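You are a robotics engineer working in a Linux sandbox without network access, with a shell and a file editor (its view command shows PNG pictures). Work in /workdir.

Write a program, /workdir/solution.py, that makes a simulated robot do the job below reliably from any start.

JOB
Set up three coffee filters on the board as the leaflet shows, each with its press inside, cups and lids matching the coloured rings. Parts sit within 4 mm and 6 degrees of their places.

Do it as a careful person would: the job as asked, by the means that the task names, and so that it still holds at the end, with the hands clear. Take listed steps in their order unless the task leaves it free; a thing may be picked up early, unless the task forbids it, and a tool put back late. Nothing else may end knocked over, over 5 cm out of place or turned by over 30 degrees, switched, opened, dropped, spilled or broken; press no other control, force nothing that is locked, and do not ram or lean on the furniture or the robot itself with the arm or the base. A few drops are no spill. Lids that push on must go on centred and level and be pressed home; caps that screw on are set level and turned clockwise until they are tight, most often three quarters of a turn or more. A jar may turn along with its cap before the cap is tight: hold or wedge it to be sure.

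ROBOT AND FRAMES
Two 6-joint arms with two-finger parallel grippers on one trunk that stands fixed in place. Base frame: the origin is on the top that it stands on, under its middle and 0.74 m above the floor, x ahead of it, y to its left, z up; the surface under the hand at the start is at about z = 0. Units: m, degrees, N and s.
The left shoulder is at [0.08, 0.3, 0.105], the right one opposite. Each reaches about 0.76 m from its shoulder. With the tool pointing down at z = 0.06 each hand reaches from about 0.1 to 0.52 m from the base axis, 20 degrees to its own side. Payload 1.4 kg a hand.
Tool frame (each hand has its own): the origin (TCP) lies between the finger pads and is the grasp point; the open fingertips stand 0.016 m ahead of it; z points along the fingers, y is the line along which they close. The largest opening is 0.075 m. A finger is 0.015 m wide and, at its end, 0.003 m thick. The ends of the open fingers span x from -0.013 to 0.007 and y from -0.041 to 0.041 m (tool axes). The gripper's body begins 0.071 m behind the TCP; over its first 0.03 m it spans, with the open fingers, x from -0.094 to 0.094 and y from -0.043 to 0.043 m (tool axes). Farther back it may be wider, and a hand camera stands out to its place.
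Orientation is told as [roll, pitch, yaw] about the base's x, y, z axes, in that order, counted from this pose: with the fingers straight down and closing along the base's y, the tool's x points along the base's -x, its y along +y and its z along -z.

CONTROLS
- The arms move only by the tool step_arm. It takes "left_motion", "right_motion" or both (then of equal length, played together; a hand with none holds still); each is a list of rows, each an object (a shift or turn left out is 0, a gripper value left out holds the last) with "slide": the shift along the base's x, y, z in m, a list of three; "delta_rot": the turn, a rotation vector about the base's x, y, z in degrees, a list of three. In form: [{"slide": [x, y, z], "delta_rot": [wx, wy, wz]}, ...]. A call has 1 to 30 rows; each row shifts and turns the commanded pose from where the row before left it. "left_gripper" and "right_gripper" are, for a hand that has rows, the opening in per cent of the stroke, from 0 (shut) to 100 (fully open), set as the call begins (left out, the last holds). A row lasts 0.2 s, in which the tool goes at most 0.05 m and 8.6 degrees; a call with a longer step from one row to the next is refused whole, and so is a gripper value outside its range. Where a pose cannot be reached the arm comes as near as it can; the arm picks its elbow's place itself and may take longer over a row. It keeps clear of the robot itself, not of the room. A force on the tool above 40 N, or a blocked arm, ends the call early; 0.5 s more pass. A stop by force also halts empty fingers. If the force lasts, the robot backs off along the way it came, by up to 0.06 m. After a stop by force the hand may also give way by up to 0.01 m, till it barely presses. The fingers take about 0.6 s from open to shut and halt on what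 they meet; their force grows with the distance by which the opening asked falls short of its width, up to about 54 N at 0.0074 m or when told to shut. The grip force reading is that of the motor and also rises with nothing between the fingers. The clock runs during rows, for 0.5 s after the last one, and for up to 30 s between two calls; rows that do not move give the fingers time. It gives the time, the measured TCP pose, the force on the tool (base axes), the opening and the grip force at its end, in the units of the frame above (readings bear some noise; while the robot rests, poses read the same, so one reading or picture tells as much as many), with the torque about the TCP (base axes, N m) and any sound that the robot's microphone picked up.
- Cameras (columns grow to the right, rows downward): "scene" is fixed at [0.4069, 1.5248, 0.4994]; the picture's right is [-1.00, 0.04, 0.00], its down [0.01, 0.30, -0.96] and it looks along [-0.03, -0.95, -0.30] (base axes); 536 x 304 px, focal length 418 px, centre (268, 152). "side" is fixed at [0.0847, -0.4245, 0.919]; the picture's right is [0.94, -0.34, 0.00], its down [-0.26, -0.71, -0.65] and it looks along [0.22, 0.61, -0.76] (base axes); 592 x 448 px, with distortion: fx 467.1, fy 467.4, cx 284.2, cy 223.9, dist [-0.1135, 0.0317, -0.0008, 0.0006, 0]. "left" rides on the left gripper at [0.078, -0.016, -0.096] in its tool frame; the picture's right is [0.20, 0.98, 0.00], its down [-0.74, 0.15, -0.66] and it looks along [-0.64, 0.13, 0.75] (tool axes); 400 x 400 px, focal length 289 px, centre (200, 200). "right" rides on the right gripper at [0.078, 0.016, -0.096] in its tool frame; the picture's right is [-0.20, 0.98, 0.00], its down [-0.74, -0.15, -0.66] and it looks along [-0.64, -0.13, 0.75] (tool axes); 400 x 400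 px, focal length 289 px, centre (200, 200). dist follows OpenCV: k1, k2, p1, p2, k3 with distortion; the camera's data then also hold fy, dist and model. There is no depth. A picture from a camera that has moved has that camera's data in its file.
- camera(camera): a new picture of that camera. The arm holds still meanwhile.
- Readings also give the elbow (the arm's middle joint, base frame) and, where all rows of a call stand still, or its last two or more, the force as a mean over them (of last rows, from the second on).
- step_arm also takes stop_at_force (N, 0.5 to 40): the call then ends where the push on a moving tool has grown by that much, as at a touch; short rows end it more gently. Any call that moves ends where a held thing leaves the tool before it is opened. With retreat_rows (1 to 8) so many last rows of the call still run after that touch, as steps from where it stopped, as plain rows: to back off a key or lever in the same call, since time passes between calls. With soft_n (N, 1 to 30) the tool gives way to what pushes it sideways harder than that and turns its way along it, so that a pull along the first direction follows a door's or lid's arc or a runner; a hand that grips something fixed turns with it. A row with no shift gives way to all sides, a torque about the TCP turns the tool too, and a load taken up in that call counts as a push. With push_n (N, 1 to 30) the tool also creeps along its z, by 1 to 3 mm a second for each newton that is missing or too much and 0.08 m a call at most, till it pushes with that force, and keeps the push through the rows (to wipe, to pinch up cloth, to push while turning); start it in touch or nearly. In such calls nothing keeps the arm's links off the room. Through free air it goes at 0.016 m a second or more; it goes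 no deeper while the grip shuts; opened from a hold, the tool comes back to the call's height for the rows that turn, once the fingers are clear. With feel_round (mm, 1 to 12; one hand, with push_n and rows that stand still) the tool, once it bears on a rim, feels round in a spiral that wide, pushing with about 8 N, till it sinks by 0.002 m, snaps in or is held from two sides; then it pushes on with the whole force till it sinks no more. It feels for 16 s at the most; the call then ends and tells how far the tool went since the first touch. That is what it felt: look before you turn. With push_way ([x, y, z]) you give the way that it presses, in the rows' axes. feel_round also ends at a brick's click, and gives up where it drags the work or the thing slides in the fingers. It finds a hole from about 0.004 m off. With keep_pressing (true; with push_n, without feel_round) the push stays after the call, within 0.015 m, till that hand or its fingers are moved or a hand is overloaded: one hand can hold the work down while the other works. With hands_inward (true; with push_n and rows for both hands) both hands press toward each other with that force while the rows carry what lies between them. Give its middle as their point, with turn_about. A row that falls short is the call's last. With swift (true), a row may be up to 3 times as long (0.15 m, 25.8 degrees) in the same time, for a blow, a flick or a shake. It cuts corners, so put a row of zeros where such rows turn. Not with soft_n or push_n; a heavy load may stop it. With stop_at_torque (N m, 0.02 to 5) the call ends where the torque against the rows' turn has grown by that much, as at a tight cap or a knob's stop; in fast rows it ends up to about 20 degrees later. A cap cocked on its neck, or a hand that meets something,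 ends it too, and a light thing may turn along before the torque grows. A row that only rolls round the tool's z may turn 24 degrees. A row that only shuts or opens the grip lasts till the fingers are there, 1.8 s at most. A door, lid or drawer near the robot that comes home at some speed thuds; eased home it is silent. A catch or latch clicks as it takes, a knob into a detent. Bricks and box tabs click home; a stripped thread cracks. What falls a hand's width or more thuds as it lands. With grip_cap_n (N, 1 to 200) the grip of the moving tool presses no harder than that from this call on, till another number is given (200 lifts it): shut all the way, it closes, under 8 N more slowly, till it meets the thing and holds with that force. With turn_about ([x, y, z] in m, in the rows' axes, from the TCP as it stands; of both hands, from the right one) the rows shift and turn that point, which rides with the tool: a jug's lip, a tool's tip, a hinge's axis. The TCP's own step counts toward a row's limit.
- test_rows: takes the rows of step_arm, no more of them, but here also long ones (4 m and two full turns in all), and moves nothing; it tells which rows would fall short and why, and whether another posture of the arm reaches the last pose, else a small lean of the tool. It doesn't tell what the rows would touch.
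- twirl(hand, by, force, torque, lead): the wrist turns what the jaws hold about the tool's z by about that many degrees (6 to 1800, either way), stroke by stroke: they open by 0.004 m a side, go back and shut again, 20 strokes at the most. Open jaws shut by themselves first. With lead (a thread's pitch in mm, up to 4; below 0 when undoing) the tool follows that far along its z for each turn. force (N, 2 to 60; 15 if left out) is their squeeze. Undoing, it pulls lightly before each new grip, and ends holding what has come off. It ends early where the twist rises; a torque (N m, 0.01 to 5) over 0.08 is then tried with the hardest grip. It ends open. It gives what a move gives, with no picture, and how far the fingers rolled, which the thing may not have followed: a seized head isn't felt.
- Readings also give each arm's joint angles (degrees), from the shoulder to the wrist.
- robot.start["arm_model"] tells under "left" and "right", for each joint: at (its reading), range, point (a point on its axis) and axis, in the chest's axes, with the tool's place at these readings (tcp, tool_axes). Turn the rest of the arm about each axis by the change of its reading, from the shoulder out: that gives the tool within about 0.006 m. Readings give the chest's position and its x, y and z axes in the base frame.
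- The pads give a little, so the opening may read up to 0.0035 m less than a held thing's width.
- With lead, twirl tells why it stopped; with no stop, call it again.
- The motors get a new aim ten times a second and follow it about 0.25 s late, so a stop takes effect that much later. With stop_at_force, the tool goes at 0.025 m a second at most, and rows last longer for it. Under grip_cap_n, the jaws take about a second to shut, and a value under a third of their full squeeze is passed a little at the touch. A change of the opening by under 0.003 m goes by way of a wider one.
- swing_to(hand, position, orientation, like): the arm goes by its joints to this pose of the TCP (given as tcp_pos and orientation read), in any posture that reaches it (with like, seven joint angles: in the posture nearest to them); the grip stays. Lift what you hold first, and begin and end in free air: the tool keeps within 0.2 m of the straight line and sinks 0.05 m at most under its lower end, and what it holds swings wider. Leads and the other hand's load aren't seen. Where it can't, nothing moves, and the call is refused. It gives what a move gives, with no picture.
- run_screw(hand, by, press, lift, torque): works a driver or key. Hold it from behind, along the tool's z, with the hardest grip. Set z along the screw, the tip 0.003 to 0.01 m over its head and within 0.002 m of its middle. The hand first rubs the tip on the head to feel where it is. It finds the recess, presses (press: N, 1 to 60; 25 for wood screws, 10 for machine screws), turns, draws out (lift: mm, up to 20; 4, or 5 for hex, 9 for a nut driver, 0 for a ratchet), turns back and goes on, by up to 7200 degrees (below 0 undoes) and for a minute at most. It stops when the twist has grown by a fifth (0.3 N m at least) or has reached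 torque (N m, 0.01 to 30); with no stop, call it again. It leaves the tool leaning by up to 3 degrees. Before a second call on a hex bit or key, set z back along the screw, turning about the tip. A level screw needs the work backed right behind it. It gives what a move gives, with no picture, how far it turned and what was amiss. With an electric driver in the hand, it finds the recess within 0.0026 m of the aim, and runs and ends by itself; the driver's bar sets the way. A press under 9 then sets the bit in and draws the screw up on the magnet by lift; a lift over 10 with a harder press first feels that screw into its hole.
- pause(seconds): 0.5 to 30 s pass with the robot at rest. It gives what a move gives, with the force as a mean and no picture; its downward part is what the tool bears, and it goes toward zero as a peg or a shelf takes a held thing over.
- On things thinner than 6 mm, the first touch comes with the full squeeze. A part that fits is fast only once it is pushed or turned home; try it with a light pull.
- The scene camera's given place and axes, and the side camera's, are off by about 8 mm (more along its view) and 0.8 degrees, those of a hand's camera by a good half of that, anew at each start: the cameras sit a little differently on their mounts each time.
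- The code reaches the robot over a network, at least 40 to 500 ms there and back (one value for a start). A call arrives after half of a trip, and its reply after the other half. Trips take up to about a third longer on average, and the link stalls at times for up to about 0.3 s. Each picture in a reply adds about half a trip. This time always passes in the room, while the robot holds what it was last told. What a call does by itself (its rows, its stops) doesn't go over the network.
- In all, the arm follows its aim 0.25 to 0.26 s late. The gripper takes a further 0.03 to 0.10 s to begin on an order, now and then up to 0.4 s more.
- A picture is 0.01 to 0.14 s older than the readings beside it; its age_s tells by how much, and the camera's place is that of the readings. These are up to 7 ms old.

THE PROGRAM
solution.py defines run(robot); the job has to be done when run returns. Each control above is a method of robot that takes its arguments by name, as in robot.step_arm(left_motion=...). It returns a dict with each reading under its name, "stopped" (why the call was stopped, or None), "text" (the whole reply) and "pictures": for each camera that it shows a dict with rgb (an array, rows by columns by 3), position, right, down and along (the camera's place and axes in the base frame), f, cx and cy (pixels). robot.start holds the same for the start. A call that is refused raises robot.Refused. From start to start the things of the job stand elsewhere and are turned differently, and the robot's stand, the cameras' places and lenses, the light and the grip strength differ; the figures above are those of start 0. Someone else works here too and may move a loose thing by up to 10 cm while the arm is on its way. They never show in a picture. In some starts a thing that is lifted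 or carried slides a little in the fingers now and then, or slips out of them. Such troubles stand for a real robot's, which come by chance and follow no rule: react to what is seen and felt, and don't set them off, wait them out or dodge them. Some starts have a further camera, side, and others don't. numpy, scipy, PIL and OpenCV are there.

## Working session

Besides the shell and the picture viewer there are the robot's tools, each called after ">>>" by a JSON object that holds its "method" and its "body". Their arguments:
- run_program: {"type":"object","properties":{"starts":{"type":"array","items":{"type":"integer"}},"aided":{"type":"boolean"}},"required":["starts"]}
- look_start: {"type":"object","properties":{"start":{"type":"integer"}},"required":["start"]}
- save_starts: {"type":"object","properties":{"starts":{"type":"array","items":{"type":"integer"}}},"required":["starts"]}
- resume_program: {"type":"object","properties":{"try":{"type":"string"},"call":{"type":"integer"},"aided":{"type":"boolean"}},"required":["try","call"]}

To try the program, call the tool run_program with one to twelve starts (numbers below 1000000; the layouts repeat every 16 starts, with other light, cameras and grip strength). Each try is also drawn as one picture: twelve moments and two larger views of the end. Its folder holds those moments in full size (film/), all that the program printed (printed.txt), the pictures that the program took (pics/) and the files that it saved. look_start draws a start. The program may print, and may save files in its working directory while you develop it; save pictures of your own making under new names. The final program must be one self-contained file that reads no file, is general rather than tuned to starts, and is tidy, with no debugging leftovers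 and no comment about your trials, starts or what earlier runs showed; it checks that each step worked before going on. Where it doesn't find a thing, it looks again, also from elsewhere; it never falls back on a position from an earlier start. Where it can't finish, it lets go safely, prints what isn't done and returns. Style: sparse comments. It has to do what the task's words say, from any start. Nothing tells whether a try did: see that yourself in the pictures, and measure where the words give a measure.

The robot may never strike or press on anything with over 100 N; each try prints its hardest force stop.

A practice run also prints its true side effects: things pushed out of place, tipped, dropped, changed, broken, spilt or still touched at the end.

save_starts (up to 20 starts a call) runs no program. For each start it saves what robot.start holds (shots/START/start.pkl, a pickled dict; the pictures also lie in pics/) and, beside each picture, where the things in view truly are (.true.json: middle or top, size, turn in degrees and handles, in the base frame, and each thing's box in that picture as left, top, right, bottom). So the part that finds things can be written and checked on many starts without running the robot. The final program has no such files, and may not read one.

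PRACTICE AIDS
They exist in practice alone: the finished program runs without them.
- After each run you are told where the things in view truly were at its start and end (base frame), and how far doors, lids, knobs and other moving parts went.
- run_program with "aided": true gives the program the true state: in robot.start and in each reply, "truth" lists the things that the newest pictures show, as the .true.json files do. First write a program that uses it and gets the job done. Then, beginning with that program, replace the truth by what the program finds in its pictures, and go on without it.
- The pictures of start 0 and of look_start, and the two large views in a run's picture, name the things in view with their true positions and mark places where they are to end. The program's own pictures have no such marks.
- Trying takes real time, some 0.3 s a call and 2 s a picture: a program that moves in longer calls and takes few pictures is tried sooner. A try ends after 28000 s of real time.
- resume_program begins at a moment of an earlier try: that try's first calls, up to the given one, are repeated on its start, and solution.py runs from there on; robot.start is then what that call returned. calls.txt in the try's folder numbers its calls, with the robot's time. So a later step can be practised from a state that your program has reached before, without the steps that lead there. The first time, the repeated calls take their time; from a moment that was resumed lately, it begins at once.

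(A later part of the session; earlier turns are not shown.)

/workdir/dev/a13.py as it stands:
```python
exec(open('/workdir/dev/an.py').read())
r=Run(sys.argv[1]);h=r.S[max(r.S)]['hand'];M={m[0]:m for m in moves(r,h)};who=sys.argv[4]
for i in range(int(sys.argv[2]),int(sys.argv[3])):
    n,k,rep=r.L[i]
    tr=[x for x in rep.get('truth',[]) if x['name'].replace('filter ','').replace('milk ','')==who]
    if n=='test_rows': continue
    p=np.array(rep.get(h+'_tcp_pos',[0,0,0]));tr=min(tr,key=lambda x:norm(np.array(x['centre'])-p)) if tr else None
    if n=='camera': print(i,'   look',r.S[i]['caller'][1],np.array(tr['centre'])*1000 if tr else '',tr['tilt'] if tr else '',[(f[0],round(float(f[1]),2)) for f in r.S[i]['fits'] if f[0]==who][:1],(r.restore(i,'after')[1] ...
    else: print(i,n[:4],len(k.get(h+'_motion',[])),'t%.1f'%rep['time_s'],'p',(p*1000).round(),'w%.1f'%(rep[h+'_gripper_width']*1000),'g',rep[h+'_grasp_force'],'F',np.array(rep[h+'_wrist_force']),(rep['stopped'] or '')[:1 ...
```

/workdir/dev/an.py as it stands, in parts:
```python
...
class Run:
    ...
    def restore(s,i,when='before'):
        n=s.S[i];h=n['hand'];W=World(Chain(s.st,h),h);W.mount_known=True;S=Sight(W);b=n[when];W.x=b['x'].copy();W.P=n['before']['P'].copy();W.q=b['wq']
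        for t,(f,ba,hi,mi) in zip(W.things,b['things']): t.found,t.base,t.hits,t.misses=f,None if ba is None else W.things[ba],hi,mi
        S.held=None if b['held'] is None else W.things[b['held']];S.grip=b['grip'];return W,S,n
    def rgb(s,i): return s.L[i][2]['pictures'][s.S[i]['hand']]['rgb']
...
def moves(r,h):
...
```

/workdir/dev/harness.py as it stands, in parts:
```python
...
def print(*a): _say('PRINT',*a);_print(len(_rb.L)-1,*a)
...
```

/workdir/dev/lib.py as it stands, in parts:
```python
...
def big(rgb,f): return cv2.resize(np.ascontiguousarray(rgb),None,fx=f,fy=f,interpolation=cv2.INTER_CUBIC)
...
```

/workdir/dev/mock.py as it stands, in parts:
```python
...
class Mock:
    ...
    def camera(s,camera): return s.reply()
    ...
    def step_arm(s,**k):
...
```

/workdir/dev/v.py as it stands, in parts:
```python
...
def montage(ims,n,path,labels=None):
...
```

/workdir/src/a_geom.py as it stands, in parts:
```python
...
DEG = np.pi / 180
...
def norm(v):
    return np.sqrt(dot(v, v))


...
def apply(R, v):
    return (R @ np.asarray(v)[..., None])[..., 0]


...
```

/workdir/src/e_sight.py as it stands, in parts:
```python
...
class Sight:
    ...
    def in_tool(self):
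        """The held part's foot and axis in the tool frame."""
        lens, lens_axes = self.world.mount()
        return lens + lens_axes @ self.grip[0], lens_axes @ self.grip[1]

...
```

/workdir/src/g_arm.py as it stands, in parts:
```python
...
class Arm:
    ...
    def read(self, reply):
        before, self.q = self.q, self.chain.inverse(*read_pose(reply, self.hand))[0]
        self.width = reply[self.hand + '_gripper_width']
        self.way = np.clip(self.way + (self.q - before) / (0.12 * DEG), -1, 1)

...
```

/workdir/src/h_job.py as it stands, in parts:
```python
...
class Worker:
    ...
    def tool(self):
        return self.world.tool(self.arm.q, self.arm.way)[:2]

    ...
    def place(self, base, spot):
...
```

```bash
cd /workdir && cat > dev/g3.py <<'E'
exec(open('/workdir/dev/an.py').read())
import os
rows=[]
for name in sorted(os.listdir('runs')):
    if not name.startswith(tuple(sys.argv[1:])) or not glob.glob(f'runs/{name}/log.*'): continue
    r=Run(name);cur=None
    for i in sorted(r.S):
        a=r.S[i]['after']
        if a['held'] is None:
            if cur: rows.append(cur)
            cur=None;continue
        W,S,n=r.restore(i,'after');f,u=S.in_tool();t=np.arctan2(u[0],-u[2])/DEG
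        if cur is None: cur=dict(name=name,i=i,k=str(S.held),t=[],f=[],p=W.place(S.held),g=r.L[i-1][2].get(n['hand']+'_grasp_force'),w=n['width'])
        cur['t'].append(t);cur['f'].append(f)
pickle.dump(rows,open('/tmp/g3.pkl','wb'))
for k in ('glass','cup','press','lid'):
    A=sorted([x for x in rows if x['k'].endswith(k)],key=lambda x:x['t'][0])
    print(k,len(A))
    for lo,hi in((-30,-10),(-10,0),(0,10),(10,20),(20,30),(30,70)):
        d=[x['t'][-1]-x['t'][0] for x in A if lo<=x['t'][0]<hi]
        if d: print('  ',lo,hi,len(d),'mean %.1f'%np.mean(d),'big',[round(v) for v in d if abs(v)>3.5])
for x in rows:
    if x['k'].endswith('cup') and x['t'][0]<-5: print(x['name'],x['i'],x['k'],np.array(x['t'][:5]),x['p']*1000,x['g'],'%.1f'%(x['w']*1000),(x['f'][0]*1000))
E
timeout 550 python dev/g3.py 015 017 018
```

```text
glass 89
   -30 -10 78 mean -0.0 big []
cup 106
   -30 -10 72 mean 1.5 big [5, 10, 8, 5, 18, 28, 26]
   0 10 1 mean 0.1 big []
   10 20 2 mean 0.1 big []
press 83
   -30 -10 81 mean 0.9 big []
   -10 0 1 mean 0.2 big []
   0 10 1 mean -0.1 big []
lid 83
   -30 -10 81 mean 0.2 big []
   0 10 1 mean 0.1 big []
   10 20 1 mean -0.1 big []
015_start18 116 red cup [-23.8 -23.9 -24.  -24.  -24. ] [67.6 70.1  0.5] 20.8 55.4 [15.  -0.2 39.6]
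015_start18 144 gold cup [-22.2 -22.6 -22.6 -22.6 -22.5] [534.3 503.8  -0.3] 23.6 55.4 [17.2  0.3 43.6]
015_start18 168 green cup [-22.5 -22.5 -22.6 -22.6 -22.6] [138.9 -62.    0.2] 23.6 55.4 [15.5 -0.1 41.6]
015_start20 143 red cup [-21.9 -22.  -22.  -22.  -21.9] [202.4  18.2   0.4] 21.0 55.7 [13.8  0.  41.1]
015_start20 169 gold cup [-52.  -52.1 -51.4 -51.3 -51.3] [722.8 388.9   0.5] 21.1 55.6 [31.8 -0.2 25.6]
015_start20 195 gold cup [-22.  -22.1] [560.2 499.5   0.2] 20.4 55.1 [11.8 -0.2 38.8]
015_start20 216 gold cup [-21.6 -21.8 -21.7 -21.7 -21.7] [546.2 511.1   0.4] 22.4 55.0 [13.2 -0.2 36.9]
015_start20 237 green cup [-36.8 -36.8] [308.7 -55.4  -0.2] 27.0 55.3 [24.1  0.  35.2]
015_start22 150 red cup [-29.7 -29.7 -25.3 -25.3 -25.3] [ 602.3 -512.6    0.3] 24.9 55.0 [19.1  0.2 36.3]
015_start22 173 gold cup [-22.2 -22.2 -20.5 -20.4 -20.4] [134.7  62.   -0.1] 24.3 55.1 [15.5  0.1 38.9]
015_start22 195 green cup [-45.6 -45.6 -45.6 -45.6 -45.6] [ 692.8 -444.1    0.6] 24.8 55.3 [24.4  0.  27.7]
015_start22 219 green cup [-21.6 -21.5 -21.6 -21.6 -21.6] [ 540.8 -521.2    0.1] 24.0 55.4 [13.3  0.1 40.4]
015_start26 125 red cup [-21.9 -21.9 -22.  -22.  -22. ] [ 406.3 -632.5    0.8] 27.0 55.1 [12.4 -0.3 39.2]
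015_start26 147 gold cup [-19.7 -19.8 -19.7 -19.6 -19.6] [122.8  60.6   0.1] 21.1 55.1 [12.1  0.3 37.7]
015_start26 197 green cup [-26.4 -26.3 -26.5 -26.5 -26.5] [ 539.  -589.7    0.6] 26.4 55.0 [15.4 -0.2 36.5]
015_start28 123 red cup [-20.2 -20.3 -10.4 -10.4 -10.4] [ 43.3 144.6  -0.1] 20.8 54.9 [14.3  0.4 42. ]
015_start28 167 red cup [-21.9 -22.  -20.6 -20.6 -20.6] [460.6 500.5   0.1] 20.9 55.3 [15.  -0.1 38.9]
015_start28 235 red cup [-21.6 -21.7 -21.8 -21.8 -21.8] [460.5 500.5   0.5] 21.1 55.0 [14.2 -0.  38.5]
015_start31 115 red cup [-15.1 -15.2   0.2   1.9  14.4] [ 16.  176.7   0.2] 20.6 55.8 [ 9.1 -0.2 41.3]
015_start31 147 red cup [-21.6 -21.6 -21.7 -21.7 -21.4] [239.4  -2.1   0.3] 21.2 55.6 [12.2 -0.1 39.5]
015_start31 181 gold cup [-33.7 -33.7 -33.7 -33.7 -33.7] [636.9 325.    0.2] 22.0 55.0 [20.1  0.1 35.7]
015_start31 207 green cup [-32.4 -32.4 -32.4 -32.4 -32.4] [ 215.7 -121.9    0.1] 22.7 55.8 [21.4 -0.1 36.8]
017_start32 109 red cup [-21.9 -21.7 -21.9 -21.9 -21.9] [222.3  56.6   0.2] 21.3 54.9 [12.7  0.1 40.3]
017_start32 136 gold cup [-33.7 -33.8 -33.8 -33.8 -33.8] [637.4 335.9   0.3] 20.9 54.9 [22.1 -0.1 35.1]
017_start32 160 green cup [-22.  -21.9 -22.1 -22.1 -22.1] [126.1 -68.9   0.2] 25.7 55.7 [13.2 -0.1 39.7]
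017_start33 124 red cup [-22. -22. -22. -22. -22.] [ 50.2 132.6   0.2] 20.3 55.3 [13.3  0.  38.4]
017_start33 149 gold cup [-33.7 -33.7 -33.8 -33.7 -33.7] [628.5 410.3  -0.2] 22.2 55.3 [21.8  0.1 36.5]
017_start33 174 green cup [-21.4 -21.3 -21.4 -21.4 -21.4] [ 178.4 -131.6    0.1] 21.3 55.6 [11.3 -0.2 42.2]
017_start35 117 red cup [-19.7 -19.6 -19.9 -19.9 -19.9] [47.2 98.9  0.3] 20.9 55.2 [12.3  0.2 38.2]
017_start35 139 gold cup [-35.  -35.  -35.  -35.  -35.1] [608.  509.5   0.4] 22.5 55.7 [27.2  0.1 35.9]
017_start35 167 green cup [-21.6 -21.6 -21.7 -21.7 -21.7] [148.2 -50.7   0.2] 22.4 55.7 [12.2  0.2 40.2]
017_start36 141 red cup [-22.  -22.1 -22.1 -22.1 -22.1] [200.7  18.1   0.3] 20.4 55.8 [14.6 -0.  41.7]
017_start36 164 gold cup [-54.  -54.1 -54.1 -54.  -54. ] [722.  386.7   0.3] 21.4 54.9 [32.7 -0.  24.5]
017_start36 187 gold cup [-22.1 -22.3 -22.2 -22.2 -22.2] [560.1 441.7   0.4] 21.5 55.5 [16.2 -0.2 36. ]
017_start36 213 green cup [-37.9 -37.9 -38.  -37.9 -38. ] [304.8 -54.    0.7] 26.2 55.5 [24.  -0.  33.4]
017_start37 112 red cup [-26.  -26.  -26.1 -26.1 -26. ] [ 559.7 -507.1    0.2] 22.9 54.8 [18.5 -0.1 39. ]
017_start37 134 gold cup [-22.6 -22.6 -22.5 -22.4 -22.3] [139.7  45.7   0.1] 21.4 55.7 [14.1  0.  41.8]
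017_start37 155 green cup [-51.6 -51.7 -51.6 -51.6 -51.6] [ 703.3 -425.     0.3] 21.2 55.8 [31.1 -0.1 27.1]
017_start37 177 green cup [-24.6 -24.7 -24.7 -24.7 -24.7] [ 559.4 -479.6    0.1] 20.6 55.2 [18.8 -0.1 42.9]
017_start38 119 red cup [-34.6 -34.4 -34.6 -34.5 -34.6] [ 600.6 -513.7   -0.3] 22.7 55.6 [24.4  0.1 36.8]
017_start38 143 gold cup [-22.4 -22.5 -22.4 -22.4 -22.3] [136.1  62.   -0.1] 24.4 55.3 [15.5  0.2 40.6]
017_start38 164 green cup [-51.9 -52.  -52.  -51.9 -51.9] [ 692.6 -445.3    0. ] 23.4 55.1 [32.6 -0.3 27.2]
017_start38 189 green cup [-22.2 -22.2 -22.3 -22.3 -22.3] [ 520.4 -521.6    0.5] 24.0 55.3 [15.1 -0.  41. ]
017_start39 123 red cup [-24.  -23.9 -24.  -24.  -24. ] [103.7  62.6   0.1] 21.2 55.2 [17.5 -0.1 40.8]
017_start39 153 gold cup [-44.  -44.  -44.  -44.  -44.1] [674.  455.6   0.6] 22.9 55.5 [28.  -0.1 31. ]
017_start39 179 green cup [-22.1 -22.1 -22.2 -22.2 -22.1] [191.9 -94.9   0.3] 20.8 55.3 [16.2  0.1 41.4]
017_start42 135 red cup [-22.3 -22.4 -21.8 -21.7 -21.7] [ 401.2 -638.1    0.1] 26.7 55.1 [14.4 -0.1 39.6]
017_start42 159 gold cup [-19.5 -19.9 -19.8 -19.8 -19.8] [125.3  59.3  -0. ] 21.8 55.5 [10.5 -0.1 40. ]
017_start42 181 green cup [-28.4 -28.4 -28.2 -28.3 -28.3] [ 531.4 -593.     1.3] 20.6 55.9 [18.5  0.  32.1]
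017_start43 110 red cup [-22.3 -22.3 -22.3 -22.4 -22.3] [ 504.9 -504.3    0.7] 23.6 55.2 [15.9 -0.1 40.2]
017_start43 131 gold cup [-19.8 -19.9 -19.7 -19.7 -19.6] [116.7  55.8   0.3] 23.3 55.1 [10.3 -0.  41.5]
017_start43 155 green cup [-33.6 -33.6 -33.6 -33.5 -33.6] [ 623.4 -442.    -0.2] 21.9 55.7 [20.2  0.1 37.1]
017_start44 119 red cup [-19.7 -19.7 -11.8 -11.8 -11.8] [ 43.1 144.1  -0. ] 20.5 54.9 [11.9  0.1 39. ]
017_start44 151 red cup [-21.7 -21.7 -21.8 -21.8 -21.8] [460.1 480.9   0.1] 21.6 55.2 [12.4 -0.1 37. ]
017_start44 173 gold cup [-55.6 -55.6 -55.4 -55.4 -55.4] [740.7 380.3   0.5] 21.3 55.3 [29.9 -0.2 24. ]
017_start44 198 gold cup [-22.4 -22.6 -22.7 -22.6 -22.6] [480.9 520.3  -0.3] 20.3 55.1 [17.2  0.1 42.6]
017_start44 221 green cup [-21.8 -21.8 -20.4 -20.4 -20.5] [145.2 -35.6   0.4] 20.8 55.5 [13.2 -0.1 38.9]
017_start46 109 red cup [-15.4 -15.1   1.6   1.7   2.3] [ 83.8 153.1  -0. ] 23.6 55.1 [ 8.9  0.  41.1]
017_start46 135 red cup [-22.2 -22.2 -22.3 -22.3 -22.3] [419.9 479.9   0.4] 22.8 55.2 [15.4  0.  40.3]
017_start46 162 gold cup [-34.5 -35.9 -35.9 -35.8 -35.8] [657.5 350.4   0.3] 24.0 55.2 [21.7  0.1 36.7]
017_start46 185 green cup [-21.7 -21.7 -21.8 -21.8 -21.8] [ 137.9 -115.3    0.2] 22.8 55.5 [12.4 -0.1 37.2]
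018_start45 117 red cup [-21.9 -21.9 -22.  -22.  -21.9] [ 490.9 -534.8    0.8] 22.1 55.7 [14.6  0.1 40.9]
018_start45 143 gold cup [-21.7 -21.7 -21.8 -21.8 -21.8] [110.8  95.3   0.3] 23.3 55.9 [12.3  0.1 39.7]
018_start45 166 green cup [-34.4 -34.4 -34.4 -34.3 -34.4] [ 632.8 -406.7    0.7] 22.8 55.5 [23.6  0.  36.6]
018_start47 119 red cup [-13.7 -13.7  13.3  12.4  10.9] [ 14.4 176.9   0.2] 21.4 55.4 [ 8.2  0.3 41.4]
018_start47 146 red cup [-21.7 -21.8 -21.8 -21.8 -21.7] [239.1  -3.9   0.2] 22.7 54.8 [14.2  0.2 38.8]
018_start47 168 gold cup [-36.5 -35.3 -36.5 -36.5 -36.6] [638.3 323.4   0. ] 20.8 55.6 [25.5  0.2 34. ]
018_start47 191 green cup [-32.2 -32.2 -32.3 -32.3 -32.2] [ 210.7 -124.     0.3] 21.8 55.4 [20.9 -0.1 37.6]
018_start48 119 red cup [-22.  -21.9 -22.  -22.  -22. ] [224.3  57.    0.2] 26.4 55.4 [13.7  0.  37.1]
018_start48 145 gold cup [-34.3 -34.3 -34.3 -34.4 -34.4] [636.9 339.2   0.4] 26.8 54.6 [23.2 -0.4 34.2]
018_start48 169 green cup [-22.7 -22.6 -22.8 -22.8 -22.8] [129.8 -68.8   0.5] 26.3 55.8 [14.8  0.  40.5]
018_start49 134 red cup [-23.7 -23.6 -23.7 -23.7 -23.8] [ 49.9 133.2   0.4] 21.0 55.7 [15.5  0.5 40.3]
018_start49 159 gold cup [-33.8 -33.8 -33.9 -33.8 -33.9] [630.9 404.5   0.5] 21.6 55.4 [22.8 -0.2 36.1]
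018_start49 184 green cup [-21.6 -21.6 -21.7 -21.8 -21.8] [ 175.1 -131.7    0.5] 20.8 55.9 [11.9 -0.  38.8]
018_start50 110 red cup [-25.3 -25.4 -25.5 -25.6 -25.5] [66.8 70.1  0.4] 23.5 55.1 [16.1  0.  36.2]
018_start50 131 gold cup [-22.2 -22.2 -22.2 -22.2 -22.1] [534.1 501.3   0.3] 20.6 55.3 [13.6  0.1 38. ]
018_start50 151 green cup [-22.2 -22.2 -22.3 -22.4 -22.4] [140.6 -62.2   0.2] 22.9 55.2 [14.5 -0.  40.7]
018_start51 122 red cup [-19.6 -19.3 -19.5 -19.5 -19.5] [51.8 97.4  0.2] 21.6 55.7 [11.6  0.1 39.6]
018_start51 145 gold cup [-34.4 -34.3 -34.3 -34.3 -34.3] [604.8 514.2   0.6] 22.8 55.5 [24.1 -0.  32.8]
018_start51 167 green cup [-21.7 -21.7 -21.7 -21.8 -21.7] [151.9 -50.7   0.4] 21.6 55.6 [13.9 -0.1 38.5]
018_start52 145 red cup [-22.1 -22.1 -22.2 -22.2 -22.1] [201.8  18.7  -0. ] 21.2 55.2 [13.6 -0.  38.9]
018_start52 165 gold cup [-54.3 -54.4 -54.4 -54.4 -54.2] [721.7 389.2   0.1] 21.2 55.1 [32.9 -0.  25.5]
018_start52 191 gold cup [-24.4 -24.5 -24.5 -24.5 -24.5] [560.1 500.9   0.4] 21.1 55.1 [18.   0.  40.1]
018_start52 214 green cup [-38.3 -37.1 -38.3 -38.3 -38.3] [305.3 -57.8   0.4] 21.1 55.6 [24.3 -0.2 34. ]
018_start53 141 red cup [-26.1 -26.2 -26.2 -26.2 -26.1] [ 557.9 -512.4    0.1] 21.3 55.3 [16.6 -0.1 39.6]
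018_start53 160 gold cup [-21.9 -22.  -22.  -21.9 -21.9] [139.9  45.5   0.5] 20.7 55.4 [13.2  0.2 37.7]
018_start53 182 green cup [-52.  -52.1 -52.2 -51.9 -51.9] [ 703.4 -429.2    0.2] 21.2 55.6 [34.5 -0.2 26.2]
018_start53 206 green cup [-28.  -27.7 -27.9 -27.9 -28. ] [ 558.1 -541.5    0.5] 20.6 55.3 [16.9  0.  37. ]
018_start54 115 red cup [-34.6 -34.6 -34.8 -34.8 -34.8] [ 600.  -515.6    0.4] 23.4 55.3 [24.6  0.1 35.9]
018_start54 138 gold cup [-22.1 -22.2 -22.2 -22.1 -22.1] [135.2  61.6   0.5] 23.4 55.1 [13.1  0.1 38.1]
018_start54 162 green cup [-51.7 -51.8 -51.8 -51.6 -51.7] [ 692.8 -448.2    0.5] 23.2 55.1 [28.9  0.1 25.5]
018_start54 183 green cup [-22.  -22.1 -22.1 -22.2 -22.1] [ 518.7 -480.5    0.5] 23.7 55.8 [11.7 -0.  38.3]
018_start55 138 red cup [-21.8 -21.7 -21.9 -21.9 -21.9] [ 65.2 103.    0.6] 21.2 55.7 [12.7 -0.1 40.1]
018_start55 169 gold cup [-44.  -44.  -44.  -43.9 -43.9] [674.1 446.1   0.1] 22.3 55.5 [25.3  0.1 28.1]
018_start55 194 green cup [-21.8 -21.7 -21.8 -21.8 -21.8] [185.4 -95.5   0.6] 20.9 55.2 [15.3 -0.1 40.6]
018_start56 108 red cup [-17.9 -17.9 -13.4 -13.5 -13.5] [ 27.5 148.3   0.1] 20.9 55.8 [11.9 -0.  41.5]
018_start56 134 gold cup [-51.4 -51.5 -51.5 -51.5 -51.5] [703.2 415.3   0.7] 27.5 55.7 [29.7  0.1 27. ]
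018_start56 158 gold cup [-22.  -22.1 -21.9 -21.9 -21.9] [478.5 562.3   0.4] 21.5 55.4 [14.9 -0.2 38.3]
018_start56 186 green cup [-22.  -21.9 -22.  -22.  -22. ] [174.3 -52.7   0.3] 21.4 55.7 [13.4 -0.1 37.7]
018_start57 117 red cup [-22.4 -22.4 -22.5 -22.5 -22.5] [ 527.  -523.9    0.4] 22.1 55.2 [15.6  0.  38.4]
018_start57 144 gold cup [-22.2 -22.2 -22.2 -22.1 -22.2] [160.8  55.9   0.7] 25.8 55.5 [15.8 -0.1 40.8]
018_start57 167 green cup [-51.9 -52.  -52.  -51.9 -51.9] [ 705.5 -416.4    0.2] 24.6 55.5 [31.9 -0.2 27.1]
018_start57 188 green cup [-21.6 -21.8 -21.9 -21.9 -22. ] [ 520.2 -400.9   -0.1] 23.8 55.5 [12.7 -0.2 39. ]
```

```bash
cd /workdir && timeout 100 python dev/a13.py 018_start47 117 127 'red cup' | cut -c1-150; sed -n 118,126p runs/018_start47/calls.txt | cut -c1-100; cat > dev/g4.py <<'E'
exec(open('/workdir/dev/an.py').read())
r=Run('018_start47');rows=r.L[123][1]['left_motion']
open('solution.py','w').write('''
rows=%r
def run(robot):
    for k in range(0,16,2):
        r=robot.step_arm(left_motion=rows[k:k+2])
        c=robot.camera(camera='scene')
        t=[x for x in c['truth'] if x['name']=='red filter cup']
        print(k+2,r['left_tcp_pos'],r['left_orientation'],r['left_wrist_force'],r['stopped'],[(x['centre'],x['tilt']) for x in t],r['left_joint angles'])
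'''%rows)
E
python dev/g4.py
```

```text
117    look pick [ 16. 174.  29.] 0 [('red cup', 0.98)] 
118 step 6 t273.5 p [ 16. 178.  43.] w55.4 g 21.4 F [-0.1  0.8  0.8]  []
119    look pick [ 16. 174.  29.] 0 [('red cup', 0.98)] [ 8.2  0.3 41.4]
120 step 8 t276.9 p [ 20. 178.  69.] w55.4 g 21.7 F [-1.7  0.2 -4.5]  []
121    look pick [ 20. 175.  56.] 1 [('red cup', 0.97)] [ 8.6  0.1 41.1]
123 step 30 t285.6 p [298. 159. 196.] w55.1 g 21.6 F [-2.4  0.4 -3.4]  []
124 step 16 t289.7 p [459. 282. 159.] w55.1 g 22.0 F [-2.9  0.3 -2.6]  []
125    look place [462. 283. 140.] 25 [('red cup', 0.97)] [-5.8  0.4 47.3]
118 273.5 s step_arm
119 273.9 s camera
120 276.9 s step_arm
121 277.3 s camera
122 278.7 s test_rows
123 285.6 s step_arm
124 289.7 s step_arm
125 290.2 s camera
126 294.1 s test_rows
```

>>> {"method": "resume_program", "body": {"try": "018_start47", "call": 121, "aided": true}}

```text
start 47: the program ran to its end; ended at 288 s after 16 calls; force stops 0; side effects: filters cup red is still touched; picture: runs/019_start47/film.png
truly, at the start (base frame, m): milk glass middle [0.497, 0.513, 0.038], turned -145.0 degrees; red filter cup middle [0.016, 0.174, 0.029], turned -139.0 degrees; filter press middle [0.316, 0.346, 0.014], turned -146.0 degrees; red filter lid middle [0.215, 0.19, 0.014], turned -131.0 degrees; milk glass middle [0.269, -0.005, 0.038], turned -158.0 degrees; gold filter cup middle [0.637, 0.32, 0.029], turned -108.0 degrees; filter press middle [0.249, 0.305, 0.014], turned -134.0 degrees; gold filter lid middle [0.141, 0.09, 0.014], turned -146.0 degrees; milk glass middle [0.536, 0.371, 0.038], turned -147.0 degrees; green filter cup middle [0.212, -0.126, 0.029], turned -132.0 degrees; filter press middle [0.378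, 0.396, 0.014], turned -122.0 degrees; green filter lid middle [0.449, 0.442, 0.014], turned -142.0 degrees; coffee board middle [0.385, 0.209, 0.016], turned -135.0 degrees; condensed milk tin middle [0.364, -0.421, 0.043], turned -117.0 degrees; roast coffee tin middle [0.293, -0.491, 0.043], turned -113.0 degrees; leaflet middle [0.637, -0.002, 0.133], turned -148.0 degrees
truly, at the end (base frame, m): milk glass middle [0.311, 0.134, 0.057], turned 155.0 degrees; red filter cup middle [0.123, 0.105, 0.142], turned -88.0 degrees; filter press middle [0.316, 0.346, 0.014], turned -146.0 degrees; red filter lid middle [0.215, 0.19, 0.014], turned -131.0 degrees; milk glass middle [0.385, 0.209, 0.057], turned -118.0 degrees; gold filter cup middle [0.637, 0.32, 0.029], turned -108.0 degrees; filter press middle [0.249, 0.305, 0.014], turned -134.0 degrees; gold filter lid middle [0.141, 0.09, 0.014], turned -146.0 degrees; milk glass middle [0.46, 0.282, 0.057], turned -160.0 degrees; green filter cup middle [0.212, -0.126, 0.029], turned -132.0 degrees; filter press middle [0.378, 0.396, 0.014], turned -122.0 degrees; green filter lid middle [0.449, 0.442, 0.014], turned -142.0 degrees; roast coffee tin middle [0.293, -0.491, 0.043], turned -113.0 degrees; condensed milk tin middle [0.364, -0.421, 0.043], turned -117.0 degrees; coffee board middle [0.385, 0.209, 0.016], turned -135.0 degrees; peppercorn tin middle [0.032, -0.753, 0.043], turned -157.0 degrees
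2 [0.0185, 0.18, 0.0809] [-1.9, -11.8, -158.5] [1.6, 0.7, -10.9] None [([0.019, 0.176, 0.063], 17)] [110.4, -33.0, 0.0, 136.9, 69.6, 79.9, -47.8]
4 [0.0169, 0.1662, 0.1067] [-1.2, -13.2, -152.4] [-0.9, 1.7, -2.2] None [([0.016, 0.162, 0.088], 28)] [108.1, -31.1, 0.0, 130.1, 72.3, 79.9, -43.7]
6 [0.0281, 0.1536, 0.1175] [-1.4, -13.3, -143.8] [0.2, 2.0, -2.7] None [([0.027, 0.15, 0.099], 28)] [102.3, -28.8, 0.0, 126.6, 73.0, 80.1, -40.9]
8 [0.0428, 0.1411, 0.1268] [-1.7, -12.8, -135.2] [-1.4, 2.1, -2.2] None [([0.042, 0.137, 0.109], 28)] [96.1, -25.7, 0.0, 122.9, 73.8, 80.6, -38.5]
10 [0.0596, 0.1304, 0.1354] [-1.6, -12.6, -126.7] [-0.7, 1.3, -1.8] None [([0.059, 0.126, 0.117], 28)] [90.2, -23.2, 0.0, 119.5, 74.4, 81.2, -36.0]
12 [0.0786, 0.1218, 0.1446] [-1.7, -12.8, -118.2] [-0.6, 2.4, -2.2] None [([0.078, 0.118, 0.126], 28)] [83.8, -21.0, 0.0, 116.1, 75.2, 81.4, -33.8]
14 [0.0999, 0.114, 0.1523] [-1.5, -12.7, -109.8] [-0.2, 1.6, -3.0] None [([0.1, 0.111, 0.134], 28)] [77.8, -18.5, 0.0, 112.8, 75.7, 82.1, -31.4]
16 [0.1218, 0.1087, 0.1593] [-1.3, -12.0, -101.4] [-0.4, 2.5, -2.2] None [([0.123, 0.105, 0.142], 27)] [72.3, -15.5, 0.0, 109.1, 76.5, 83.0, -28.6]
```

```bash
cd /workdir && ls runs/019_start47/pics | head -30 | tr '\n' ' '; cat > /tmp/x.py <<'E'
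exec(open('/workdir/dev/an.py').read())
from PIL import Image
r=Run('018_start47')
ims=[big(r.rgb(i),1) for i in (115,117,121)]
L=sorted(glob.glob('runs/019_start47/pics/*scene.png'))
for f in L[:2]:
    im=np.array(Image.open(f).convert('RGB'));ims.append(big(im[60:260,250:450],2))
ims.append(big(r.rgb(125),1))
montage(ims,3,'view/a.png',list(range(6)))
E
python /tmp/x.py
```

```text
152_left.json 152_left.png 154_scene.json 154_scene.png 156_scene.json 156_scene.png 158_scene.json 158_scene.png 160_scene.json 160_scene.png 162_scene.json 162_scene.png 164_scene.json 164_scene.png 166_scene.json 166_scene.png 168_scene.json 168_scene.png 
```

View /workdir/view/a.png

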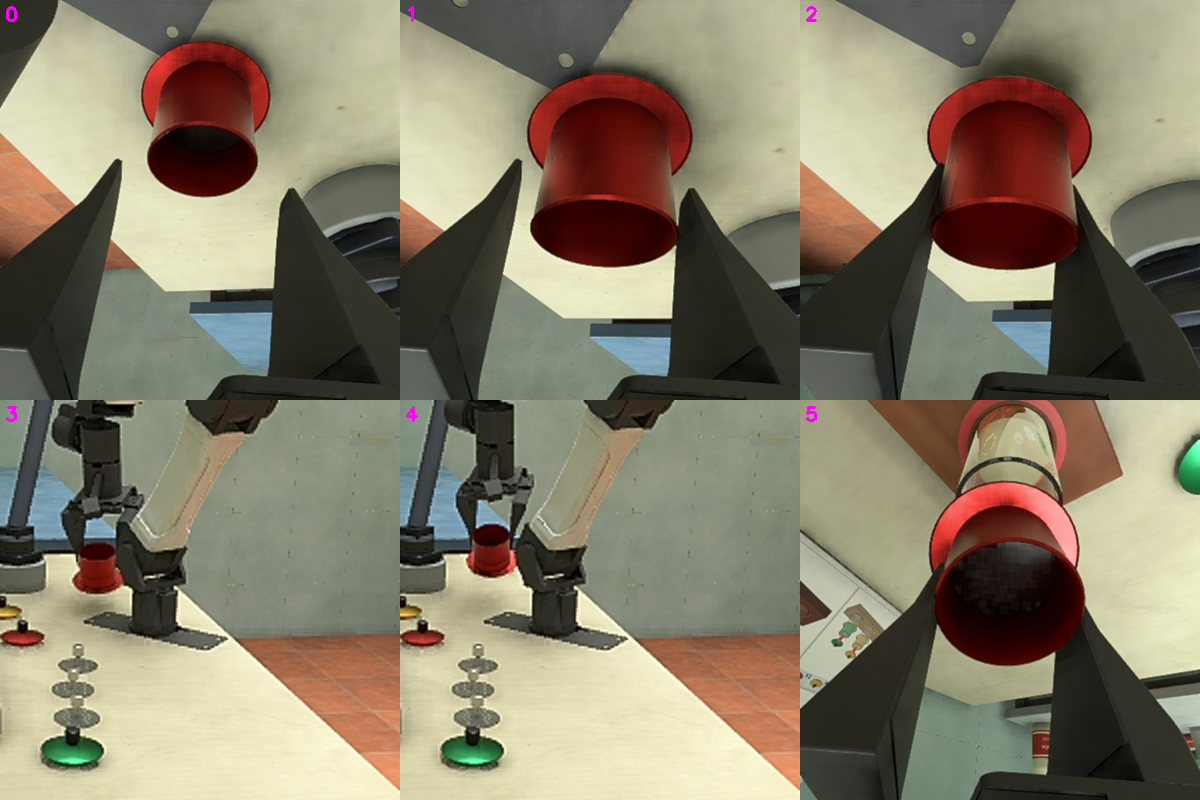

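```bash
cd /workdir && cat > dev/g5.py <<'E'
exec(open('/workdir/dev/an.py').read())
rows=pickle.load(open('/tmp/g3.pkl','rb'));last=None
for x in rows:
    f=np.array([0.08,0.3*np.sign(x['p'][1]) ,0])
    if norm(x['p']-f)>0.2: continue
    if last!=x['name']: r=Run(x['name']);last=x['name'];h=r.S[max(r.S)]['hand'];M=moves(r,h)
    W,S,n=r.restore(x['i'],'after');f0,u0=S.in_tool()
    if norm(x['p']-W.chain.foot)>0.2: continue
    C=np.vstack([m[1] for m in M if m[0]>x['i']][:2])*DEG
    p,R,J,_=W.tool(C);foot=p+apply(R,f0);rad=S.held.shape.bulk[0,0]
    rr=norm((foot-W.chain.foot)[:,:2])-rad;z=foot[:,2]+0.008
    o=[]
    for lv in (0.02,0.04,0.06,0.08):
        k=np.argmax(z>lv);o.append('%.0f'%(1000*np.interp(lv,z[k-1:k+1],rr[k-1:k+1])))
    print(x['name'],x['k'],x['p'][:2]*1000,'edge r at z 20/40/60/80',o,'q',C[10]/DEG,'turn %.0f'%(x['t'][-1]-x['t'][0]))
print(W.chain.points*1000)
E
timeout 400 python dev/g5.py
```

```text
015_start18 red lid [174.3 234. ] edge r at z 20/40/60/80 ['100', '100', '106', '111'] q [ 34.4 -38.5 144.1  60.1  99.6  38.3] turn -0Traceback (most recent call last):
  File "/workdir/dev/g5.py", line 14, in <module>
    k=np.argmax(z>lv);o.append('%.0f'%(1000*np.interp(lv,z[k-1:k+1],rr[k-1:k+1])))
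                                            ~~~~~~~~~^^^^^^^^^^^^^^^^^^^^^^^^^^^
    return interp_func(x, xp, fp, left, right)
ValueError: array of sample points is empty
```

```bash
cd /workdir && sed -i 's/k=np.argmax(z>lv);/k=max(1,np.argmax(z>lv));/' dev/g5.py && timeout 400 python dev/g5.py | sed 's/edge r at z 20.40.60.80//; s/_start/_/' | tr -d "'"
```

```text
015_18 red lid [174.3 234. ]  [100, 100, 106, 111] q [ 34.4 -38.5 144.1  60.1  99.6  38.3] turn -0
015_18 gold lid [ 99.  179.8]  [99, 105, 119, 98] q [ 63.8 -10.6 129.8  68.7  85.5  12.1] turn 0
015_20 red cup [ 62.7 149.3]  [115, 118, 127, 115] q [ 86.   -7.6 123.5  74.2  88.2   2.2] turn 0
015_22 press [ 247.5 -270.8]  [162, 159, 171, 183] q [ 12.3 -26.7 138.6  48.9  97.8  23.1] turn 1
015_22 green lid [ 159.1 -207.2]  [104, 101, 106, 111] q [ 51.  -42.1 144.   60.5 104.   41.8] turn 2
015_26 press [ 236.7 -291.7]  [150, 144, 145, 145] q [ -5.4 -30.8 139.9  52.3  70.9 -50.8] turn -0
015_26 press [ 193.1 -348.8]  [117, 112, 115, 117] q [-11.8 -37.3 142.1  57.2 100.6  35.9] turn 2
015_26 press [ 153.5 -250.1]  [81, 80, 83, 85] q [ 24.4 -36.4 141.2  64.7  91.9  26.6] turn 0
015_26 green lid [ 136.8 -142.2]  [146, 142, 145, 146] q [ 65.9 -29.  137.6  51.   95.1  22. ] turn -0
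015_28 red cup [ 43.3 144.6]  [113, 106, 109, 125] q [100.7 -38.3 139.9  59.5 100.9  39.7] turn 10
015_31 red cup [ 16.  176.7]  [92, 88, 96, 102] q [106.3 -36.5 138.8  68.2  77.2 -50.8] turn 28
015_31 press [249.6 309.9]  [163, 158, 163, 167] q [  1.2 -28.1 139.3  51.1  98.1  24.7] turn 1
015_31 red lid [216.2 193.6]  [155, 153, 156, 159] q [ 37.7 -27.4 139.8  50.5  96.8  23.6] turn 2
017_32 red lid [218.5 207.3]  [147, 143, 145, 145] q [ 35.4 -34.1 143.4  50.7 102.9  26.6] turn 1
017_33 red cup [ 50.2 132.6]  [125, 118, 123, 128] q [ 99.5 -37.  140.4  56.9 101.8  33.1] turn 0
017_35 red lid [186.5 234.1]  [106, 107, 114, 121] q [ 31.7 -38.3 144.4  61.  100.9  36.9] turn 2
017_35 gold lid [143.4 136.6]  [154, 151, 159, 166] q [ 62.5 -25.8 137.7  53.5  94.   18.4] turn -1
017_36 red cup [ 60.1 150.7]  [115, 118, 118, 114] q [ 87.2  -6.1 122.9  75.   88.1   1.2] turn 0
017_36 red lid [214.5 222.6]  [146, 142, 142, 142] q [ 29.4 -31.8 140.8  55.   97.7  27.7] turn -0
017_36 gold lid [122.6 111.7]  [168, 164, 169, 172] q [ 72.  -24.8 137.6  51.9  92.9  15.7] turn -0
017_37 glass [  91.7 -126.4]  [144, 137, 147, 169] q [ 84.8 -35.5 137.1  59.9 101.4  29.3] turn 0
017_37 press [ 229.1 -218.6]  [164, 159, 165, 169] q [ 28.8 -29.1 140.3  51.2  98.5  23.4] turn 1
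017_38 press [ 247.9 -269.5]  [166, 170, 199, 219] q [ 15.  -31.5 142.2  45.3  99.9  24.2] turn 1
017_38 green lid [ 159.  -207.6]  [103, 98, 102, 106] q [ 50.2 -41.  143.2  61.3 104.4  41. ] turn -1
017_39 press [247.5 287.7]  [161, 154, 156, 160] q [  7.9 -30.1 141.   51.5  97.   22.1] turn 1
017_39 red lid [185.7 235.7]  [111, 108, 113, 117] q [ 33.6 -39.7 144.3  60.8 102.2  37.6] turn -0
017_39 gold lid [142.  151.4]  [139, 135, 142, 148] q [ 66.4 -34.1 142.3  55.  100.2  31.3] turn 2
017_42 press [ 234.2 -295.7]  [147, 142, 147, 151] q [ -5.8 -28.6 138.9  52.4  71.3 -49.1] turn 0
017_42 press [ 192.  -351.1]  [115, 108, 109, 111] q [ -7.9 -43.3 144.1  57.2 103.9  36.1] turn 2
017_42 press [ 151.1 -251.1]  [81, 81, 83, 83] q [  4.9 -21.7 136.9  68.5  82.8  31. ] turn -0
017_42 green lid [ 137.3 -144.7]  [141, 139, 144, 148] q [ 66.6 -30.6 138.3  51.3  94.8  22. ] turn -0
017_43 press [ 228.1 -241.2]  [148, 144, 151, 157] q [ 23.2 -32.2 141.7  50.5  98.2  27.3] turn 1
017_43 press [ 156.8 -207.3]  [108, 101, 108, 116] q [ 47.6 -44.  145.   59.3 102.   39.4] turn -1
017_43 green lid [  99.4 -135.6]  [139, 132, 126, 117] q [ 79.4 -36.1 140.8  53.8 100.5  32.9] turn 0
017_44 red cup [ 43.1 144.1]  [114, 109, 108, 122] q [100.5 -37.4 140.2  59.  100.8  39.7] turn 8
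017_46 red cup [ 83.8 153.1]  [108, 105, 122, 142] q [ 81.4 -33.3 138.1  61.9  93.2  24.2] turn 18
018_45 glass [  51.7 -150.1]  [120, 113, 110, 105] q [101.  -40.7 137.1  62.8 104.   37.4] turn 0
018_45 press [ 170.1 -168.8]  [145, 141, 148, 155] q [ 54.4 -33.  141.3  51.   98.8  25.3] turn 0
018_45 press [ 233.6 -249.9]  [155, 149, 156, 163] q [ 21.2 -30.1 139.2  50.7  99.4  24.7] turn 1
018_47 red cup [ 14.4 176.9]  [93, 89, 96, 108] q [108.7 -34.4 137.7  68.6  78.7 -49.1] turn 26
018_47 press [247.7 308.9]  [162, 156, 154, 151] q [  2.  -28.4 139.6  51.2  97.9  25.6] turn 2
018_47 red lid [214.2 193.8]  [157, 151, 146, 139] q [ 38.2 -29.1 139.4  51.4  97.9  25.4] turn -0
018_48 red lid [219.5 208.4]  [155, 149, 151, 152] q [ 35.8 -33.  141.9  50.6 104.   28.1] turn 0
018_49 red cup [ 49.9 133.2]  [127, 119, 115, 111] q [ 99.5 -40.2 140.8  57.  102.2  34.1] turn -0
018_50 red lid [174.3 234.4]  [101, 98, 102, 106] q [ 33.3 -39.1 143.2  61.5  99.7  38.8] turn 2
018_50 gold lid [ 99.5 178.6]  [102, 138, 101, 101] q [ 63.7  -8.2 129.2  68.2  85.1  12.4] turn -0
018_51 red lid [187.3 236.2]  [111, 108, 112, 115] q [ 32.  -38.4 143.3  61.3 101.1  38.6] turn -0
018_51 gold lid [145.8 137.4]  [152, 150, 156, 161] q [ 63.1 -26.7 138.6  53.1  94.5  18.9] turn -1
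018_52 red cup [ 59.9 149.7]  [115, 118, 129, 113] q [ 87.4  -5.7 123.9  73.9  87.5   4.2] turn 0
018_52 red lid [214.2 222.5]  [138, 138, 142, 146] q [ 29.5 -32.4 143.4  54.   97.3  27.8] turn 1
018_52 gold lid [122.4 111.7]  [168, 166, 171, 175] q [ 72.4 -23.8 137.2  51.6  92.9  15.3] turn -0
018_53 glass [  92.5 -126.8]  [145, 138, 143, 165] q [ 83.7 -35.  136.2  60.2 100.2  28.5] turn -0
018_53 press [ 227.7 -219.4]  [158, 152, 160, 166] q [ 30.  -29.4 140.8  51.7  99.   23.5] turn -0
018_54 press [ 246.9 -271.5]  [163, 171, 191, 210] q [ 13.  -30.8 142.2  44.9  99.   23.3] turn 1
018_54 green lid [ 158.7 -210. ]  [103, 101, 111, 121] q [ 51.  -41.4 144.2  59.9 104.1  41.2] turn 2
018_55 red cup [ 65.2 103. ]  [158, 151, 151, 151] q [ 79.  -27.9 136.6  55.1  73.  -43.2] turn 0
018_55 press [246.1 285.3]  [160, 157, 167, 176] q [  8.4 -27.  139.6  51.7  98.   22.5] turn 2
018_55 red lid [183.4 234.8]  [104, 103, 107, 111] q [ 32.5 -41.8 146.   60.5 102.2  38.1] turn -0
018_55 gold lid [139.4 151.4]  [137, 134, 139, 142] q [ 65.1 -31.8 141.1  55.5  99.9  30.7] turn -0
018_56 red cup [ 27.5 148.3]  [115, 109, 106, 103] q [104.2 -36.6 139.1  61.3  99.2  30.3] turn 5
018_56 red lid [191.1 228.4]  [120, 116, 117, 118] q [ 33.9 -35.8 141.8  59.9 102.6  38.2] turn 0
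018_57 glass [ 108.8 -160.9]  [115, 109, 121, 141] q [ 77.8 -40.5 138.2  67.6 106.3  39.1] turn -0
[[  60.  -300.1   64.1]
 [  80.  -300.1  105. ]
 [  80.  -300.1  369. ]
 [ 325.  -300.1  429. ]
 [ 364.5 -300.1  355. ]
 [ 324.9 -300.1  319.7]]
```

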